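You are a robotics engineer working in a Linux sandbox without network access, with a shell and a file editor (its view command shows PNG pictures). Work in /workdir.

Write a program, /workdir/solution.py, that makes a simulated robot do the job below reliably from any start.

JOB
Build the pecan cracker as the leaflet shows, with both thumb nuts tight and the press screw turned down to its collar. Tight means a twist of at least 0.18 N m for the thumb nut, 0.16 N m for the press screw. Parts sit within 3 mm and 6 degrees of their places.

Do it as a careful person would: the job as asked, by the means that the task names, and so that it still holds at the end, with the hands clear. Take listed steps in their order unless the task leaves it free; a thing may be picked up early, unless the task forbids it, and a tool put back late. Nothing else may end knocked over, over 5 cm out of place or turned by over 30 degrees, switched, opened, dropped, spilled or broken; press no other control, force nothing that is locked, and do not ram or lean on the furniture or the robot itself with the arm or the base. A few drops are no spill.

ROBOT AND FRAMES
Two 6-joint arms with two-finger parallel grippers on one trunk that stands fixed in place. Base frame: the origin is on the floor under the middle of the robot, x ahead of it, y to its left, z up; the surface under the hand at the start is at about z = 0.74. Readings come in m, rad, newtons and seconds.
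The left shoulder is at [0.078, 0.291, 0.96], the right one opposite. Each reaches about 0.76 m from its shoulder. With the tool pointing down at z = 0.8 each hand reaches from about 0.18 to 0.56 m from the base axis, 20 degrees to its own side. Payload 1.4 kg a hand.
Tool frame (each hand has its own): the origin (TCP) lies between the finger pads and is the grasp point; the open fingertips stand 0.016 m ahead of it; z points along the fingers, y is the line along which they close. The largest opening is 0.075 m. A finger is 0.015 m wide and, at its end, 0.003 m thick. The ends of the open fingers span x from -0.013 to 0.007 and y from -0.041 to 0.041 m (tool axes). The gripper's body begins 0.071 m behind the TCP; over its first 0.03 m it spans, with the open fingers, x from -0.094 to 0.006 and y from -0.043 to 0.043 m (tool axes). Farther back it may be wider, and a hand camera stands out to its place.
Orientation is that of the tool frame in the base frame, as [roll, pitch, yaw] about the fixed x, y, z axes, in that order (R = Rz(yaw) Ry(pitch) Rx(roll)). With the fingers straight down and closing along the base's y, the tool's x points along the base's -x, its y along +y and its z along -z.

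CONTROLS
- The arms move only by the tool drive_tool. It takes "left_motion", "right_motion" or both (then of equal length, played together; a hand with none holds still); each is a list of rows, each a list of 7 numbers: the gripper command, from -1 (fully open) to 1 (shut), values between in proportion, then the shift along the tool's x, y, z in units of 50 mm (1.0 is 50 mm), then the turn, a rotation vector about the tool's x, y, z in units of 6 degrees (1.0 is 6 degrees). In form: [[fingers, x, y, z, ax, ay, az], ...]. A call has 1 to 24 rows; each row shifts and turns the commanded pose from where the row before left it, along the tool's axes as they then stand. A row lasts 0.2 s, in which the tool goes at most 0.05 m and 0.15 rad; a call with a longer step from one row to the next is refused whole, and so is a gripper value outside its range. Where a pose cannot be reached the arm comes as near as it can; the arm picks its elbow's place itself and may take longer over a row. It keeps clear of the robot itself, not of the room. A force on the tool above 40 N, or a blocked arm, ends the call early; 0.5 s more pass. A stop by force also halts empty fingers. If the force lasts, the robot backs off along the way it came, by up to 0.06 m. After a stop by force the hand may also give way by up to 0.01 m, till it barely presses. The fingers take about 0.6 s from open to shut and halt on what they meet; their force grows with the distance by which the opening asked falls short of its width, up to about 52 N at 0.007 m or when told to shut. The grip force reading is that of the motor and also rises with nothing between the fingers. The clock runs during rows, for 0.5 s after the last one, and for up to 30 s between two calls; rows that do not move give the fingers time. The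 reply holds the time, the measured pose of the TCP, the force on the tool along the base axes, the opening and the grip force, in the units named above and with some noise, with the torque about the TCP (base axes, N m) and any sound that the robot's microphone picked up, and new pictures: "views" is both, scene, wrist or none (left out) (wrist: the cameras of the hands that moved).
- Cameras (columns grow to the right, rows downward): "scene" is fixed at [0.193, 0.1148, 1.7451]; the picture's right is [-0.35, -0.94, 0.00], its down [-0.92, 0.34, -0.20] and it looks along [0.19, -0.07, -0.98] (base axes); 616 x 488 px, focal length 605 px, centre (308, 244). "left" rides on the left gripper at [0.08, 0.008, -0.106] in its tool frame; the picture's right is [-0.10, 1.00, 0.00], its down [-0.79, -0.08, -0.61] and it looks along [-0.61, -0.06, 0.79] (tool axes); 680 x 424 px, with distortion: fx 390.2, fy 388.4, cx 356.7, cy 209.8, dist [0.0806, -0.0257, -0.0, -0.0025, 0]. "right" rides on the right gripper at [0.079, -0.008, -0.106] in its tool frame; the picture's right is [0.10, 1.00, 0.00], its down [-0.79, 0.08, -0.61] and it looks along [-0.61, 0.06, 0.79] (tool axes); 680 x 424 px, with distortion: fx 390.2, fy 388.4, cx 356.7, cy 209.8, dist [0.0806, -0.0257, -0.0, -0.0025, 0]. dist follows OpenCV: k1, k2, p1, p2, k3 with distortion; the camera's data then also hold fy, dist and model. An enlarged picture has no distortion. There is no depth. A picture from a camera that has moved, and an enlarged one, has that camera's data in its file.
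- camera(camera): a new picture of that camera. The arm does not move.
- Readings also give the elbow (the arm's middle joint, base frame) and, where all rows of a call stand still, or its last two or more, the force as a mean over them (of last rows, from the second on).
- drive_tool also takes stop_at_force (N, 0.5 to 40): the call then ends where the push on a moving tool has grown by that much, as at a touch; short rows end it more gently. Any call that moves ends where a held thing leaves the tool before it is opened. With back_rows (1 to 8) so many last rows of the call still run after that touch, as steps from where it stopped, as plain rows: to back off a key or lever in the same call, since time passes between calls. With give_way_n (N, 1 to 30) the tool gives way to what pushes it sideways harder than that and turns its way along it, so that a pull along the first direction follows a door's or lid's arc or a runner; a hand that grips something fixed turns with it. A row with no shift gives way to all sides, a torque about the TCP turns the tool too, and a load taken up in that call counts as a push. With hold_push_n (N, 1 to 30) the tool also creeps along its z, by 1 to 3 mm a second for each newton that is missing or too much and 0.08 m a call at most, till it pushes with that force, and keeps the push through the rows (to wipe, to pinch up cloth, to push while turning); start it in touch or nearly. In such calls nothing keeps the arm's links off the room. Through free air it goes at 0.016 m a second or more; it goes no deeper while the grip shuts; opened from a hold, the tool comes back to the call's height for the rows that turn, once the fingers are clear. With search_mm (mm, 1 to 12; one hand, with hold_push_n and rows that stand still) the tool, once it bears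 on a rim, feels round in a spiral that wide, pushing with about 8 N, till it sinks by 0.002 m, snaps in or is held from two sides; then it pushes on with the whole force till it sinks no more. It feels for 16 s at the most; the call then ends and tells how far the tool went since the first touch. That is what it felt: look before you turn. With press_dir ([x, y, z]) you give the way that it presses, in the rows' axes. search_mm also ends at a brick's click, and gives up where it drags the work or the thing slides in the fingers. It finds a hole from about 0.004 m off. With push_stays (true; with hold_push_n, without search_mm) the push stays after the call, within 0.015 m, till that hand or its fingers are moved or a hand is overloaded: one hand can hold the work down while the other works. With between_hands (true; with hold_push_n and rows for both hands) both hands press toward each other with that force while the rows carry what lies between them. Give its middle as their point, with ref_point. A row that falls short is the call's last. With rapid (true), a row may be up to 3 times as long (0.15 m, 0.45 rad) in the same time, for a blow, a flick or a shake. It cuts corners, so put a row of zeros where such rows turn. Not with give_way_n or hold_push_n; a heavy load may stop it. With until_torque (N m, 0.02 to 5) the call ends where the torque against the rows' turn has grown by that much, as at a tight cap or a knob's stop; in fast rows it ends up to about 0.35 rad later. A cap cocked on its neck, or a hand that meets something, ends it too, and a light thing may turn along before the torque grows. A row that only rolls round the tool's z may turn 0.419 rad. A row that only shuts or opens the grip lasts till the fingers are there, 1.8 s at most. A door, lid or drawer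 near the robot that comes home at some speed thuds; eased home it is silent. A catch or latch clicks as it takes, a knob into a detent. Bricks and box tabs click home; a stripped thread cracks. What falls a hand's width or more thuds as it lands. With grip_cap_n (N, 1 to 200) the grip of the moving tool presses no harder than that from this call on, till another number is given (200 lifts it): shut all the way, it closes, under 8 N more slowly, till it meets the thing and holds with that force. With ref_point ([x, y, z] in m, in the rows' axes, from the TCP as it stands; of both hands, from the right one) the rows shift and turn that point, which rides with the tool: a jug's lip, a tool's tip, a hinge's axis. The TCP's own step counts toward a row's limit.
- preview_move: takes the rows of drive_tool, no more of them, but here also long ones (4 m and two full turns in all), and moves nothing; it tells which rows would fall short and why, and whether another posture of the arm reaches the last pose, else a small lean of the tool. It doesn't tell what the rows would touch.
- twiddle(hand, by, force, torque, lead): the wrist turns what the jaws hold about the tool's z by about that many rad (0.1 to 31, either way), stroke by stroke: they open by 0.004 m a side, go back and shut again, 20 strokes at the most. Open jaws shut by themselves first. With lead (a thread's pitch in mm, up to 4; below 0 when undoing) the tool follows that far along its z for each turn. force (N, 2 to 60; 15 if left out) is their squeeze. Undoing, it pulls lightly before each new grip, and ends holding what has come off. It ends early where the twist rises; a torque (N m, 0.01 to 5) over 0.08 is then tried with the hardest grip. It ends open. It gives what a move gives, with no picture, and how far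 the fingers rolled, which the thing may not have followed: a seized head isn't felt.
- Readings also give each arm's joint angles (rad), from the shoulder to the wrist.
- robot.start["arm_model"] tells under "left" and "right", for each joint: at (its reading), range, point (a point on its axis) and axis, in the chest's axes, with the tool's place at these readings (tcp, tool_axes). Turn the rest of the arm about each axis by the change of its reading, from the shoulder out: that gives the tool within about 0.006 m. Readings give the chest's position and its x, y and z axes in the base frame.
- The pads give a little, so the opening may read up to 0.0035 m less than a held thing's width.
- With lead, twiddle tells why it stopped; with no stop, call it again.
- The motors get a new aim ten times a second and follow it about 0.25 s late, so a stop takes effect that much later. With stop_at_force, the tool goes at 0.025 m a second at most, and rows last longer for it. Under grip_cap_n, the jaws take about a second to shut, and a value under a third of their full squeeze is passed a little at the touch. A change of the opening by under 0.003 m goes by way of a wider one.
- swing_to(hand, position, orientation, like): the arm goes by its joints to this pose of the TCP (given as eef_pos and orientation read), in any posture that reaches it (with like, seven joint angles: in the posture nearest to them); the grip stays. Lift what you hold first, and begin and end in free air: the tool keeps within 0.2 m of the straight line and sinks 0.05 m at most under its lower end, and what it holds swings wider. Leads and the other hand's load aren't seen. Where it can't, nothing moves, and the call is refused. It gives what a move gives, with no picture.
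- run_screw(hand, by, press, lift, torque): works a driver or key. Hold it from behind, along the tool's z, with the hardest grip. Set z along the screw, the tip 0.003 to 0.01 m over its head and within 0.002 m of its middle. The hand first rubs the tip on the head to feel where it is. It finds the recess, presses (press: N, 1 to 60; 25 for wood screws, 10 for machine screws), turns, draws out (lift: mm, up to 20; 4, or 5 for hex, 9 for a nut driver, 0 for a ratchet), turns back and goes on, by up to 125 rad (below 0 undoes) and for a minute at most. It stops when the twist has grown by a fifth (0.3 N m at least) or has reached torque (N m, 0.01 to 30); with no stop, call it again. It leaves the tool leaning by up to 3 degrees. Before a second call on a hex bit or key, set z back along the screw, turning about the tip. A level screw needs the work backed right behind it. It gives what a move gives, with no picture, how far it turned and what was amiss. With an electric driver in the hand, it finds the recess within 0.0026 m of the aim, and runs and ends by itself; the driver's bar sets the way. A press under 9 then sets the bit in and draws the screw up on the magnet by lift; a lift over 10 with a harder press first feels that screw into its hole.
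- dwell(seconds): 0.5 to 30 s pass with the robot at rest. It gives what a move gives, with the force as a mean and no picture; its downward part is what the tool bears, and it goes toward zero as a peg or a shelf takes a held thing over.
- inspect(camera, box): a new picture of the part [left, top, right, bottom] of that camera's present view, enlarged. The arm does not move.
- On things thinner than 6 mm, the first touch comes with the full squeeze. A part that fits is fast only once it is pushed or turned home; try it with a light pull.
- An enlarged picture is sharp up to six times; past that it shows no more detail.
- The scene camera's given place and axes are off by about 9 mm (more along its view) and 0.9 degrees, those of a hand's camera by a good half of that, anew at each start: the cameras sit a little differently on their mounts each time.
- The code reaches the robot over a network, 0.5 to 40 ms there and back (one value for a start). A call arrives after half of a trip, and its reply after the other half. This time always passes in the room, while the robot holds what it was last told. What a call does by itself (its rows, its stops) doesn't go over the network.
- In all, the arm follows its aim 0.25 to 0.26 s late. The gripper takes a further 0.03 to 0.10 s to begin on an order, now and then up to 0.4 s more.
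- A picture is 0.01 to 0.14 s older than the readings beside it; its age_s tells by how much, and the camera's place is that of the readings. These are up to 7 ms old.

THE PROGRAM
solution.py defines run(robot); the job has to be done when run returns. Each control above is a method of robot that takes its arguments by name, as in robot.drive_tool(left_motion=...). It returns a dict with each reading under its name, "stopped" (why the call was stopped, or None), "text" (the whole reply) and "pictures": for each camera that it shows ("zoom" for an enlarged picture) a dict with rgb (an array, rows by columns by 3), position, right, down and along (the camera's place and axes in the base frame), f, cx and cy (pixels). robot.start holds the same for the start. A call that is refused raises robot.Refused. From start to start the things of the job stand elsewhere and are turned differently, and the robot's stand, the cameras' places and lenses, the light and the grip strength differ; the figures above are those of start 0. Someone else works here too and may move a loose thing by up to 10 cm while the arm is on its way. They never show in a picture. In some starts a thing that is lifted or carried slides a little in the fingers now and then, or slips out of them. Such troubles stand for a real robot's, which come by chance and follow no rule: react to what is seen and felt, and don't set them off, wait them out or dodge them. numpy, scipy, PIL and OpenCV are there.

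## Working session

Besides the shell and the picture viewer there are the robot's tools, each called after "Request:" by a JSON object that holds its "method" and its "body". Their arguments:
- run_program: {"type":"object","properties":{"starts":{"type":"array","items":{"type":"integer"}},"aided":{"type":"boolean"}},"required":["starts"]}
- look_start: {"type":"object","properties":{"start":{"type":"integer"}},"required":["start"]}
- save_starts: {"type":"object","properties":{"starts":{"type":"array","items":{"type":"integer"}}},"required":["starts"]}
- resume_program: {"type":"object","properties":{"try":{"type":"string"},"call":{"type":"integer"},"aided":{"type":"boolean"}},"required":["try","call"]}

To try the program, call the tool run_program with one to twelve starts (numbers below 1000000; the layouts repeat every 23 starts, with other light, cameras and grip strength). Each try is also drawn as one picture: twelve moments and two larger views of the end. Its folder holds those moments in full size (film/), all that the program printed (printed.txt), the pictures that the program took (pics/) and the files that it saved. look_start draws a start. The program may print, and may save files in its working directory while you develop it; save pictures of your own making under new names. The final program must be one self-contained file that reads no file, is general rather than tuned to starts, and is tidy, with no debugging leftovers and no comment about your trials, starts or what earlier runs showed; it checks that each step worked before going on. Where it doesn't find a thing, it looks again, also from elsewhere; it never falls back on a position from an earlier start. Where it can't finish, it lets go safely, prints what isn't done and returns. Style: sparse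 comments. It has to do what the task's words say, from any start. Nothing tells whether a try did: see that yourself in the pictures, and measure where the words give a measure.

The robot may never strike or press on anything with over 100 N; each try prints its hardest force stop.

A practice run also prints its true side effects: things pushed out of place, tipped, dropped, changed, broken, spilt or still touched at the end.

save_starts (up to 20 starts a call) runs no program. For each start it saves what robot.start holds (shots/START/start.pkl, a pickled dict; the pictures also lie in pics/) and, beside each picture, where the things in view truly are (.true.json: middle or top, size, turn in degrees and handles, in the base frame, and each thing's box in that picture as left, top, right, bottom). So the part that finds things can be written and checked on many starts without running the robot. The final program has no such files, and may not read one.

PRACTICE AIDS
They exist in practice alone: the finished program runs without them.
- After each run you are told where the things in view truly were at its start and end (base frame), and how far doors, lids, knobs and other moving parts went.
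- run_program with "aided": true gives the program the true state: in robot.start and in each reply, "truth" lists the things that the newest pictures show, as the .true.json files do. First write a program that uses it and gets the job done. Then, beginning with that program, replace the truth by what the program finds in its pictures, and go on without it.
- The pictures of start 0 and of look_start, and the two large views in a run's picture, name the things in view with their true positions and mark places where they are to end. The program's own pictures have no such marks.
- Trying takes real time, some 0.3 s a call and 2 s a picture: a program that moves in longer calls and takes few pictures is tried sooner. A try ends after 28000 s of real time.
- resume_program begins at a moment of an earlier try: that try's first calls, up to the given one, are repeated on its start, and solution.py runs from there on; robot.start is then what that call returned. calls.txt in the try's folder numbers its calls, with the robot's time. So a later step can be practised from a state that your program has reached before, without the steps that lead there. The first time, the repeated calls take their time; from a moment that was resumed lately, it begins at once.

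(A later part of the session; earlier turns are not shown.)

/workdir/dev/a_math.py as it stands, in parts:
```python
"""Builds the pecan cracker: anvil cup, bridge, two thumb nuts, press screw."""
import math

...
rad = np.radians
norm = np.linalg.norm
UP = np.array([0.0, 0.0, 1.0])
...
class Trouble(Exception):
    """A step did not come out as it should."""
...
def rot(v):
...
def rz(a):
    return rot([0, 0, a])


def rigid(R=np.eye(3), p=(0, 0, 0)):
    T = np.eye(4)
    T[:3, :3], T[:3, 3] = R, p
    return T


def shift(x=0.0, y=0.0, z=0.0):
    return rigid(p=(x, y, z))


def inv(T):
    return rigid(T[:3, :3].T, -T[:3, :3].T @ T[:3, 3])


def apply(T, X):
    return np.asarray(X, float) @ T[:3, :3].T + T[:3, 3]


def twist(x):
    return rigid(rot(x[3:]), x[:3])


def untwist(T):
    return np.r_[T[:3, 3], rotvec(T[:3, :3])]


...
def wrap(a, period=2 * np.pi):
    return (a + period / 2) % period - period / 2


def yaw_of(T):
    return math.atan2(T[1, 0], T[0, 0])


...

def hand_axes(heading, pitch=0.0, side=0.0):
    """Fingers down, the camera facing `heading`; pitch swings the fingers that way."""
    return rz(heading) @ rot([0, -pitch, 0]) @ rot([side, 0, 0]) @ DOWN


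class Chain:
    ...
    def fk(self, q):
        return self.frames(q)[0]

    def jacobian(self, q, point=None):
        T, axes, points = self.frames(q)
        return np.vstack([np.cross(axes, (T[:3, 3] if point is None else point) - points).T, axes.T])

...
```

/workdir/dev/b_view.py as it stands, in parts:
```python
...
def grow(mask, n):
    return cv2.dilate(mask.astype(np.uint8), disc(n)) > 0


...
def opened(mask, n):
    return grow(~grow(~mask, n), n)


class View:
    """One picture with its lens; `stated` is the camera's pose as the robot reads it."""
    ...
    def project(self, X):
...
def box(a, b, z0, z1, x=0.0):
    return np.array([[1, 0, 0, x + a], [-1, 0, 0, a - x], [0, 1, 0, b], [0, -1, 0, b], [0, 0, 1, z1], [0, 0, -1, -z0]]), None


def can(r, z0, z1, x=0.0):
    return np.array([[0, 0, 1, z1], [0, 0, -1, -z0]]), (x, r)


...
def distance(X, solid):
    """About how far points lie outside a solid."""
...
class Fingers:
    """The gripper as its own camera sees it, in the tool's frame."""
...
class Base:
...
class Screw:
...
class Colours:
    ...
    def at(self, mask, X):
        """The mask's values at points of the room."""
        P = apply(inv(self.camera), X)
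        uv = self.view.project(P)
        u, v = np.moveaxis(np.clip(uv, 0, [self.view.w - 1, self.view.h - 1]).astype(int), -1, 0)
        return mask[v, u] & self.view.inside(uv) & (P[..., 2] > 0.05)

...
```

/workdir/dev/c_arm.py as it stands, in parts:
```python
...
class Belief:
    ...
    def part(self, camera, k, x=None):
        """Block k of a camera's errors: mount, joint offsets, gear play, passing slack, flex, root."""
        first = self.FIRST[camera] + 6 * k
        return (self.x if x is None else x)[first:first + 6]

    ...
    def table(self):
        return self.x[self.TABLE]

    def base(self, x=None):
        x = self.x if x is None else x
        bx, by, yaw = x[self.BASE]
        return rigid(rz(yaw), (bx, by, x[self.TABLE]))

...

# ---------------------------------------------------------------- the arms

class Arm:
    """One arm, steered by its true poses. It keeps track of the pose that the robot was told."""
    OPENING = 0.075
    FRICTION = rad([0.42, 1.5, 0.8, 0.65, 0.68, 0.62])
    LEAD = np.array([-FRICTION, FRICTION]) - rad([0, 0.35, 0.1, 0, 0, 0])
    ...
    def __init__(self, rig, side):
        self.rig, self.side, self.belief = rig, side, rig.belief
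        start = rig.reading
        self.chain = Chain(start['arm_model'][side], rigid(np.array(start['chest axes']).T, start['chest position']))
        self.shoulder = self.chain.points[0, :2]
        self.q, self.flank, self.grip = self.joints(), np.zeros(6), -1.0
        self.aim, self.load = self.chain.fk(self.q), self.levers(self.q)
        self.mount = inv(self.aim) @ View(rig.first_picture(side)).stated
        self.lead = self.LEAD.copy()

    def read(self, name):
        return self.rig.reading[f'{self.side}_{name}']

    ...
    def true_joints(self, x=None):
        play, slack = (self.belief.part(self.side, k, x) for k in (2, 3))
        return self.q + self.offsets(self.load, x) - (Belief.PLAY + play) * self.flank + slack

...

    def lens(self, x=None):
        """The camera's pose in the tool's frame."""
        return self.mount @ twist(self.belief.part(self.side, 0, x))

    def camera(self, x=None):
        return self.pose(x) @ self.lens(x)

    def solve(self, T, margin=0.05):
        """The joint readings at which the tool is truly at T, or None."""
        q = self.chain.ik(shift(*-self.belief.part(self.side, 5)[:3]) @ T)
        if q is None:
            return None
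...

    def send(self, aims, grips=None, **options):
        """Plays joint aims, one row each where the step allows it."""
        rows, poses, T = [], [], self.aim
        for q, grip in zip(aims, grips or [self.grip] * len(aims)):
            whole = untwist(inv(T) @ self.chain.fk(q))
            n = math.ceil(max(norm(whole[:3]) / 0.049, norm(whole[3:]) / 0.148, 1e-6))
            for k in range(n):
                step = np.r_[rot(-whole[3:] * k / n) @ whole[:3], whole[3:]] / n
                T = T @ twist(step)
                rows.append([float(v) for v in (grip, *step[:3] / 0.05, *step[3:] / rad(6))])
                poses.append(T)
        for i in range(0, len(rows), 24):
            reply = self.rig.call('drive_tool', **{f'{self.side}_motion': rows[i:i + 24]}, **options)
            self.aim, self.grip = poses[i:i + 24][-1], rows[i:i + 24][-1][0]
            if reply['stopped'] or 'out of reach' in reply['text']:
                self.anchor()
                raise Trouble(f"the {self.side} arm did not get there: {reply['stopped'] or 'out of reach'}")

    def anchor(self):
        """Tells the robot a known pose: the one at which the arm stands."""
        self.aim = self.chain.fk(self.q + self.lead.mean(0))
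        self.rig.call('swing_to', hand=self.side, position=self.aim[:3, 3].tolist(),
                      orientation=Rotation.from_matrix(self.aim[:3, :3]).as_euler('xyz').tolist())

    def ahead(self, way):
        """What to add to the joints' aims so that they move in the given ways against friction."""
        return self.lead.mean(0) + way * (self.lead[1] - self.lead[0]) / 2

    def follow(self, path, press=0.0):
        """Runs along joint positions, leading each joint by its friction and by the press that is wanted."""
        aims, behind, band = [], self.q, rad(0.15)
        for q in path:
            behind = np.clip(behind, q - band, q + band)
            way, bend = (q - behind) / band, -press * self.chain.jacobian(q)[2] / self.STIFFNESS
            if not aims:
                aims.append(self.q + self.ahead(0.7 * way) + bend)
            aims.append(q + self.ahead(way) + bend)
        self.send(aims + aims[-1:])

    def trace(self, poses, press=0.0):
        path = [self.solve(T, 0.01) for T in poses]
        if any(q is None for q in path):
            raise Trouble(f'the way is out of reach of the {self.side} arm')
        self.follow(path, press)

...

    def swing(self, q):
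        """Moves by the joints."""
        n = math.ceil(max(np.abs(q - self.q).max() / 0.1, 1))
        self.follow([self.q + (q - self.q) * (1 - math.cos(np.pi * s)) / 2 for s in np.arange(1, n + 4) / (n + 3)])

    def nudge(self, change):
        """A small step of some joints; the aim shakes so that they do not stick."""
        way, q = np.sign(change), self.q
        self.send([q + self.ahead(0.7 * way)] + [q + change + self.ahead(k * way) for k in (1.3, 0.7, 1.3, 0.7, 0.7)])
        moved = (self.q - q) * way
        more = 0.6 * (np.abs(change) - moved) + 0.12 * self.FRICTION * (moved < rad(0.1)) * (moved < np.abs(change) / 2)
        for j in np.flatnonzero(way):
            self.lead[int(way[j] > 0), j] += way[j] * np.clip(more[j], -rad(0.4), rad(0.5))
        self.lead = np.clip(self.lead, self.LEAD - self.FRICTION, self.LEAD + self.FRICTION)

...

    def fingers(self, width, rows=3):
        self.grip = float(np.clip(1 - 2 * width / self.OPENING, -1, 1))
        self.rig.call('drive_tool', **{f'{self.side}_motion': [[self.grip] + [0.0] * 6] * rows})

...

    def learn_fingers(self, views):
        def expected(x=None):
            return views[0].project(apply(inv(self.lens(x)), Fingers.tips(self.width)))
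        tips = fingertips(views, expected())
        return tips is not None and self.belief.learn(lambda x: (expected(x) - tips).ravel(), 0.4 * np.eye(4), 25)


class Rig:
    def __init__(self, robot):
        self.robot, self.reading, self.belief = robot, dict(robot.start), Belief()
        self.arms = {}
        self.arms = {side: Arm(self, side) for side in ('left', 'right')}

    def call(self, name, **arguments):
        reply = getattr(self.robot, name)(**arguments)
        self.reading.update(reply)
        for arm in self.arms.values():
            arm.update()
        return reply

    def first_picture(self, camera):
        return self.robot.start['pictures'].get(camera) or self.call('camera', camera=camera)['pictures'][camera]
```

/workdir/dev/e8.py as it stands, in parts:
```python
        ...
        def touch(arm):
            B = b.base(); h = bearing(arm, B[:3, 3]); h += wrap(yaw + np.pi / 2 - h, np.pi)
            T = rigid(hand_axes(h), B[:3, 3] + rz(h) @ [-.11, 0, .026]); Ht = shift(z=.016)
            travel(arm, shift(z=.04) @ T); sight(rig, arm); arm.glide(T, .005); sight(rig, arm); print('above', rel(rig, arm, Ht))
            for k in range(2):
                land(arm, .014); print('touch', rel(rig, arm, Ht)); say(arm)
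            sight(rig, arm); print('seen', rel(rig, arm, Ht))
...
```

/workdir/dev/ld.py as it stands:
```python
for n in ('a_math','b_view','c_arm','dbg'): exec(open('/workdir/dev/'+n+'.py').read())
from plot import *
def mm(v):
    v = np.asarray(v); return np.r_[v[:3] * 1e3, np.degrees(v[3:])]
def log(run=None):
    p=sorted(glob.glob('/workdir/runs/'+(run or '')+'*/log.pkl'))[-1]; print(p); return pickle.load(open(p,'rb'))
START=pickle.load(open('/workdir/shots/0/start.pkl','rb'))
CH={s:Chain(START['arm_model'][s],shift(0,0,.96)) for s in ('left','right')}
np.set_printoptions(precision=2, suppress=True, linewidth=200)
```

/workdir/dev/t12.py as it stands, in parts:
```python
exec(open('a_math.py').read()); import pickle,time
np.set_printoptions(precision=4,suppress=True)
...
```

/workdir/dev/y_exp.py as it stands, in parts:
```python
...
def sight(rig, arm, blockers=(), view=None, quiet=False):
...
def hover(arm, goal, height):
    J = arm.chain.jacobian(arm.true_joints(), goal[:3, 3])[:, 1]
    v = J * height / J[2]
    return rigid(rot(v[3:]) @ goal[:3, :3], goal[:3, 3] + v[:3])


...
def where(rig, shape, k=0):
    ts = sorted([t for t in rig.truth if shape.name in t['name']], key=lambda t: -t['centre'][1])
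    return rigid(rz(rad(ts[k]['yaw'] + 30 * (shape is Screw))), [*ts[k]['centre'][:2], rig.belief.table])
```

View /tmp/m.png

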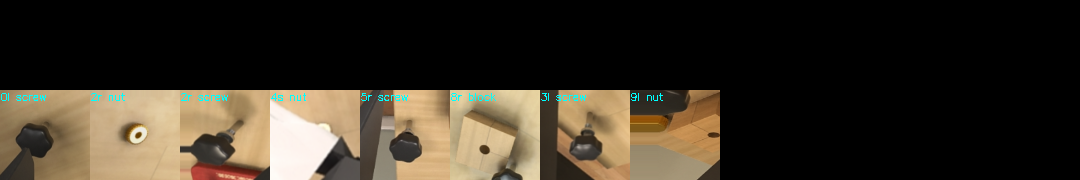

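```bash
cd /workdir/dev; python3 - <<'EOF'
s=open('c_arm.py').read()
s=s.replace('''# ---------------------------------------------------------------- the arms

class Arm:
    """One arm, steered by its true poses. It keeps track of the pose that the robot was told."""
    OPENING = 0.075
''','''# ---------------------------------------------------------------- cameras and arms

class Eye:
    """The fixed camera over the table."""
    ERROR = 0.025

    def __init__(self, rig, side):
        self.rig, self.side, self.belief = rig, side, rig.belief
        self.mount = View(rig.first_picture(side)).stated

    def lens(self, x=None):
        return self.mount @ twist(self.belief.part(self.side, 0, x))

    def camera(self, x=None):
        return self.lens(x)

    def blockers(self):
        return []

    def view(self, known=()):
        """A new picture; `known` are placed shapes that may hide what is looked for."""
        view = View(self.rig.call('camera', camera=self.side)['pictures'][self.side])
        view.blockers = self.blockers() + [(shape, inv(self.camera()) @ pose) for shape, pose in known]
        return view

    def zoom(self, view, shape, M):
        """An enlarged picture of a shape whose pose is given in the camera's frame."""
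        point, radius = apply(M, shape.height / 2 * UP), max(1.3 * shape.radius + 0.006, 0.65 * shape.height)
        half = np.array([view.w / view.h, 1]) * np.clip(view.f[0] * radius / point[2], view.h / 11, view.h / 2.4)
        middle = np.clip(view.project(point), half, [view.w, view.h] - half)
        corners = [int(v) for v in np.r_[middle - half, middle + half]]
        zoom = View(self.rig.call('inspect', camera=self.side, box=corners)['pictures']['zoom'])
        zoom.blockers = view.blockers
        return zoom


class Arm(Eye):
    """One arm, steered by its true poses. It keeps track of the pose that the robot was told."""
    ERROR = 0.008
    OPENING = 0.075
''')
s=s.replace('''        self.rig, self.side, self.belief = rig, side, rig.belief
        start = rig.reading
''','''        super().__init__(rig, side)
        start = rig.reading
''')
s=s.replace('''        self.mount = inv(self.aim) @ View(rig.first_picture(side)).stated
        self.lead = self.LEAD.copy()
''','''        self.mount, self.lead = inv(self.aim) @ self.mount, self.LEAD.copy()
        self.holds, self.hold, self.parked = None, np.eye(4), False
''')
s=s.replace('''    def lens(self, x=None):
        """The camera's pose in the tool's frame."""
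        return self.mount @ twist(self.belief.part(self.side, 0, x))

    def camera(self, x=None):
        return self.pose(x) @ self.lens(x)
''','''    def camera(self, x=None):
        return self.pose(x) @ self.lens(x)

    def blockers(self):
        back = inv(self.lens())
        return [(Fingers(self.width), back)] + ([(self.holds, back @ self.hold)] if self.holds else [])
''')
a=s.index('    def send('); b=s.index('    def anchor(')
s=s[:a]+'''    def row(self, step):
        return [float(v) for v in (self.grip, *step[:3] / 0.05, *step[3:] / rad(6))]

    def drive(self, rows, **options):
        return self.rig.call('drive_tool', **{f'{self.side}_motion': rows}, **options)

    def send(self, aims, **stops):
        """Plays joint aims, one row each where the step allows it. Tells whether none of `stops` ended it."""
        rows, poses, T, self.parked = [], [], self.aim, False
        for q in aims:
            whole = untwist(inv(T) @ self.chain.fk(q))
            n = math.ceil(max(norm(whole[:3]) / 0.049, norm(whole[3:]) / 0.149, 1e-6))
            for k in range(n):
                step = np.r_[rot(-whole[3:] * k / n) @ whole[:3], whole[3:]] / n
                T = T @ twist(step)
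                rows.append(self.row(step))
                poses.append(T)
        for i in range(0, len(rows), 24):
            reply = self.drive(rows[i:i + 24], **stops)
            self.aim = poses[i:i + 24][-1]
            if reply['stopped'] or 'out of reach' in reply['text']:
                self.anchor()
                if stops and reply['stopped']:
                    return False
                raise Trouble(f"the {self.side} arm did not get there: {reply['stopped'] or 'out of reach'}")
        return True

    def passes(self, stations):
        """Whether the robot would let the arm go by these joint positions."""
        rows, T, q = [], self.aim, self.q
        for goal in stations:
            for s in np.arange(1, 9) / 8:
                U = self.chain.fk(q + (goal - q) * s + self.ahead(np.sign(goal - q)))
                rows.append(self.row(untwist(inv(T) @ U)))
                T = U
            q = goal
        return 'every row is in reach' in self.rig.call('preview_move', **{f'{self.side}_motion': rows})['text']

'''+s[b:]
s=s.replace("def follow(self, path, press=0.0):","def follow(self, path, press=0.0, **stops):").replace("        self.send(aims + aims[-1:])","        return self.send(aims + aims[-1:], **stops)")
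s=s.replace("def trace(self, poses, press=0.0):","def trace(self, poses, press=0.0, **stops):").replace("        self.follow(path, press)","        return self.follow(path, press, **stops)")
a=s.index('    def swing('); b=s.index('    def nudge(')
s=s[:a]+'''    def swing(self, *stations):
        """Moves by the joints from station to station, without sagging between them."""
        path, start = [], self.q
        for goal in stations:
            n = math.ceil(np.abs((goal - start) / [0.08, 0.08, 0.1, 0.1, 0.1, 0.1]).max()) + 3
            low, high = (self.chain.fk(q)[2, 3] for q in (start, goal))
            for s in (1 - np.cos(np.pi * np.arange(1, n + 1) / n)) / 2:
                q = start + (goal - start) * s
                q[1] += max(low + (high - low) * s - self.chain.fk(q)[2, 3], 0) / self.chain.jacobian(q)[2, 1]
                path.append(q)
            start = goal
        self.follow(path)

'''+s[b:]
a=s.index('    def fingers('); b=s.index('    def learn_fingers(')
s=s[:a]+'''    def hover(self, goal, height):
        """The pose from which the shoulder alone lowers the tool to `goal`."""
        way = self.chain.jacobian(self.true_joints(), goal[:3, 3])[:, 1]
        way *= height / way[2]
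        return rigid(rot(way[3:]) @ goal[:3, :3], goal[:3, 3] + way[:3])

    def sink(self, by):
        change = np.eye(6)[1] * -by / self.chain.jacobian(self.q)[2, 1]
        self.follow([self.q + change * s for s in np.arange(1, 6) / 5])

    def fingers(self, width, force=200):
        self.grip = float(np.clip(1 - 2 * width / self.OPENING, -1, 1))
        reply = self.drive([self.row(np.zeros(6))] * (2 if width else 4), grip_cap_n=force)
        if reply['stopped'] or 'out of reach' in reply['text']:
            self.anchor()

'''+s[b:]
s=s.replace('''        self.arms = {side: Arm(self, side) for side in ('left', 'right')}
''','''        self.scene = Eye(self, 'scene')
        self.arms = {side: Arm(self, side) for side in ('left', 'right')}
''')
open('c_arm.py','w').write(s)
s=open('a_math.py').read()
s=s.replace('''def hand_axes(''','''def heading_of(tool):
    return math.atan2(-tool[1, 0], -tool[0, 0])


def spun(T, pivot, by):
    """T turned about the upright line through a point."""
    return rigid(rz(by), pivot - rz(by) @ pivot) @ T


def hand_axes(''')
open('a_math.py','w').write(s)
EOF
cat > d_plan.py <<'EOF'


# ---------------------------------------------------------------- the room and the choice of grips

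@dataclass(eq=False)
class Thing:
    shape: type
    pose: np.ndarray
    error: float = 0.0


class Trunk:
    """The robot's own deck and shoulder, about the point under a shoulder."""
    solids = [box(0.25, 0.8, 0.7, 0.858, -0.145), can(0.06, 0.86, 1.0)]


def hand_balls(width):
    """Balls (x, y, z, radius) that cover the hand, its camera and the camera's line of sight."""
    balls = [(0.087, 0, -0.114, 0.017)] + [(-0.044, 0, z, 0.034) for z in (-0.12, -0.16, -0.2)]
    balls += [(0.08 * s, 0, -0.106 * s, 0) for s in (0.3, 0.4, 0.5, 0.6, 0.7)]
    for z, front in ((0.016, -0.007), (0.005, -0.018), (-0.01, -0.035), (-0.025, -0.06), (-0.04, -0.085),
                     (-0.057, -0.094), (-0.09, -0.094)):
        outer = width / 2 + min(0.009 - 0.316 * z, 0.028)
        across = np.linspace(0, outer, 5) if z == -0.057 else (width / 2, outer)
        balls += [(x, s * y, z, 0) for x in np.linspace(front, 0.0065, 2 + int(-front / 0.012)) for y in across for s in (-1, 1)]
    return np.array(balls)


class Room:
    """What stands where. Fitted parts are kept in the base's frame, loose things in the room's."""
    XS, YS = np.arange(0.46, 0.8, 0.01), np.arange(-0.5, 0.6, 0.01)

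    def __init__(self, belief):
        self.belief, self.loose, self.fitted, self.has_base = belief, [], [], False
        self.bare = self.pale = np.zeros((len(self.YS), len(self.XS)), bool)
        self.wall = np.full(len(self.YS), 2.0)

    def parts(self, without=None):
        return [(t.shape, self.belief.base() @ t.pose) for t in self.fitted if t is not without]

    def cracker(self, without=None):
        return [(Base, self.belief.base())] * self.has_base + self.parts(without)

    def standing(self, without=None):
        return self.cracker(without) + [(t.shape, t.pose) for t in self.loose if t is not without]

    def top(self):
        return max([self.belief.table + Base.height] + [pose[2, 3] + shape.height for shape, pose in self.standing()])

    def all(self, shape):
        return [t for t in self.loose if t.shape is shape]

    def enter(self, thing):
        """Notes a thing, in place of what was thought to be there and of its own older sightings."""
        self.loose = [t for t in self.loose if norm(t.pose[:2, 3] - thing.pose[:2, 3]) > 0.015 + t.error]
        same = self.all(thing.shape)
        if len(same) >= (2 - sum(t.shape is Nut for t in self.fitted) if thing.shape is Nut else 1) and same:
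            self.loose.remove(min(same, key=lambda t: norm(t.pose[:2, 3] - thing.pose[:2, 3])))
        self.loose.append(thing)

    def explains(self, shapes, guess, error):
        """Whether a suspect is just a thing that is known as well or better, or a piece of one."""
        for shape, pose, known in [(Base, self.belief.base(), 0)] * self.has_base + [(t.shape, t.pose, t.error) for t in self.loose]:
            P = apply(inv(pose), guess[:3, 3]) * [1, 1, 0]
            if shape in shapes and known <= error and norm(P) < 0.6 * shape.radius + error / 2:
                return True
            if shape in (Base, Bridge) and shape not in shapes and distance(P[None], shape.solids[0])[0] < 0:
                return True
        return False

    def note_ground(self, colours):
        """Far table that shows paper and never wood lies behind the foot of the leaflet."""
        cells = np.stack(np.broadcast_arrays(self.XS, self.YS[:, None], colours.table), -1)
        self.bare, self.pale = self.bare | colours.at(colours.wood, cells), self.pale | colours.at(colours.pale, cells)
        covered = grow(opened(self.pale & ~self.bare, 3), 3)
        self.wall = np.where(covered.any(1), self.XS[covered.argmax(1)], 2.0)

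    def crowding(self, arm, T, balls, without=None):
        """A cost for how near the hand comes to anything; infinite where it would touch."""
        X, cost = apply(T, balls[:, :3]), 0.0
        for shape, pose in self.standing(without) + [(Trunk, shift(*arm.shoulder))]:
            if shape is Trunk or norm(pose[:2, 3] - T[:2, 3]) < 0.17 + shape.radius:
                P = apply(inv(pose), X)
                for solid in shape.solids:
                    free = np.min(distance(P, solid) - balls[:, 3])
                    if free < 0.001:
                        return np.inf
                    cost += (0.018 / (free + 0.005)) ** 2
        face = np.interp(X[:, 1], self.YS, self.wall) + 0.36 * (X[:, 2] - self.belief.table)
        return cost + min(max(np.max(X[:, 0] + balls[:, 3] - face) + 0.02, 0) / 0.012, 3) ** 2

    def free_spots(self):
        """Places between the arms where a part can be put down, the roomiest first."""
        def room(spot):
            return min(norm(spot - pose[:2, 3]) - shape.radius for shape, pose in self.standing())
        spots = [np.array([x, y]) for x in (0.3, 0.34, 0.38, 0.42) for y in np.arange(-0.18, 0.33, 0.04)]
        return sorted(((room(spot), spot) for spot in spots), key=lambda s: -s[0])


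def bearing(arm, point):
    return math.atan2(point[1] - arm.shoulder[1], point[0] - arm.shoulder[0])


def grip_pose(shape, pose, heading, pitch):
    """The tool's pose when it holds an upright part."""
    R = hand_axes(heading, pitch)
    low = max(-(R @ [x, 0, 0.007])[2] for x in (-0.007, 0.0065))
    return rigid(R, pose[:3, 3] + (shape.HOLD + low) * UP - R @ [0, 0, 0.009])


def raised(arm, T, z, reach=np.inf):
    """Joint angles for T lifted to a height and drawn in to a reach, leaning as little as need be."""
    way, out = bearing(arm, T[:3, 3]), min(norm(T[:2, 3] - arm.shoulder), reach)
    place = np.r_[arm.shoulder + out * rz(way)[:2, 0], max(z, T[2, 3])]
    for lean in sorted(np.arange(-0.6, 0.9, 0.05), key=abs):
        q = arm.solve(rigid(rot(-lean * rz(way)[:, 1]) @ T[:3, :3], place))
        if q is not None:
            return q
    raise Trouble(f'the {arm.side} arm cannot rise there')


@dataclass
class Grip:
    cost: float
    arm: Arm
    pitch: float
    take: float
    put: float
    sweep: float = 0.0


class Planner:
    """Chooses the arm and the hand's pitch and headings, for carrying a part and for turning it."""
    STEP = rad(10)
    PITCHES = rad([14, 7, 0, -8, 21, 28, 35, 41])

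    def __init__(self, rig, room):
        self.arms, self.room = list(rig.arms.values()), room

    def cost(self, arm, thing, pose, heading, pitch, balls):
        T = grip_pose(thing.shape, pose, heading, pitch)
        q = arm.solve(T, 0.1)
        if q is None or arm.solve(shift(z=0.04) @ T, 0.06) is None:
            return np.inf
        spare = np.r_[q - arm.chain.limits[:, 0], arm.chain.limits[:, 1] - q, q[2] - 0.4].min()
        return (self.room.crowding(arm, T, balls, thing) + (0.12 / spare) ** 2
                + 0.15 * wrap(heading - bearing(arm, pose[:3, 3])) ** 2)

    def round(self, arm, pose):
        return bearing(arm, pose[:3, 3]) + self.STEP * np.arange(-11, 12)

    def sweeps(self, arm, thing, pose, pitch):
        """The arcs over which the hand can turn a threaded part: cost, first heading and angle."""
        balls, headings = hand_balls(thing.shape.OPEN - 0.006), self.round(arm, pose)
        costs = np.array([self.cost(arm, thing, pose, h, pitch, balls) for h in headings])
        return [(costs[i - n:i + 1].max() + 3 * (18 / n - 1), headings[i], n * self.STEP)
                for n in (6, 9, 12, 15, 18) for i in range(n, len(headings))]

    def reachable(self, arm, shape, pose, pitch, *headings):
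        poses = [grip_pose(shape, pose, h, pitch) for h in headings]
        return arm.passes([raised(arm, poses[0], self.room.top() + 0.05)] + [arm.solve(T) for T in poses])

    def best(self, grips, tests):
        """The cheapest grip that the robot's own check lets pass."""
        verdicts = {}
        for grip in sorted((g for g in grips if g.cost < np.inf), key=lambda g: g.cost):
            for k, (shape, pose, headings) in enumerate(tests(grip)):
                key = k, grip.arm.side, grip.pitch, headings
                if key not in verdicts:
                    verdicts[key] = self.reachable(grip.arm, shape, pose, grip.pitch, *headings)
                if not verdicts[key]:
                    break
            else:
                return grip
            if len(verdicts) > 40:
                break
        return None

    def carrying(self, thing, goal, threads):
        shape, grips = thing.shape, []
        wide, narrow = hand_balls(shape.OPEN), hand_balls(shape.WIDTH + 0.01)
        for arm, pitch in itertools.product(self.arms, self.PITCHES):
            headings = self.round(arm, thing.pose)
            if shape is Screw:
                headings = yaw_of(thing.pose) + shape.period * np.arange(6)
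            takes = [(self.cost(arm, thing, thing.pose, h, pitch, wide) + 3 * (pitch - self.PITCHES[0]) ** 2, h) for h in headings]
            takes = [take for take in takes if take[0] < np.inf]
            if shape is Bridge:
                for (cost, h), flip in itertools.product(takes, (0, np.pi)):
                    put = h - yaw_of(thing.pose) + yaw_of(goal) + flip
                    cost += self.cost(arm, thing, goal, put, pitch, narrow) + 1.5 * math.cos(put - yaw_of(goal)) ** 2
                    grips.append(Grip(cost, arm, pitch, h, put))
            elif takes:
                puts = self.sweeps(arm, thing, goal, pitch) if threads else [
                    (self.cost(arm, thing, goal, h, pitch, narrow), h, 0) for h in self.round(arm, goal)]
                grips += [Grip(a + b, arm, pitch, take, put, sweep) for a, take in sorted(takes)[:6] for b, put, sweep in sorted(puts)[:8]]
        return self.best(grips, lambda g: [(shape, thing.pose, (g.take,)), (shape, goal, (g.put, g.put - g.sweep))])

    def turning(self, thing, pose):
        grips = [Grip(cost + 3 * (pitch - self.PITCHES[0]) ** 2 + 0.5 * arm.parked, arm, pitch, first, first, sweep)
                 for arm, pitch in itertools.product(self.arms, self.PITCHES)
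                 for cost, first, sweep in self.sweeps(arm, thing, pose, pitch)
                 if thing.shape is not Screw or abs(wrap(sweep, Screw.period)) < 0.01]
        return self.best(grips, lambda g: [(thing.shape, pose, (g.put, g.put - g.sweep))])
EOF
sed -i 's/^import math$/import itertools\nimport math\nfrom dataclasses import dataclass/' a_math.py; python3 - <<'EOF'
exec(open('/workdir/dev/ld.py').read())
for s in CH: print(CH[s].points[0], np.degrees(CH[s].limits).T)
EOF
```

```text
[0.06 0.3  0.92] [[-148.  -88.    2.  -88.    2. -118.]
 [ 173.  118.  175.   88.  178.  118.]]
[ 0.06 -0.3   0.92] [[-148.  -88.    2.  -88.    2. -118.]
 [ 173.  118.  175.   88.  178.  118.]]
```

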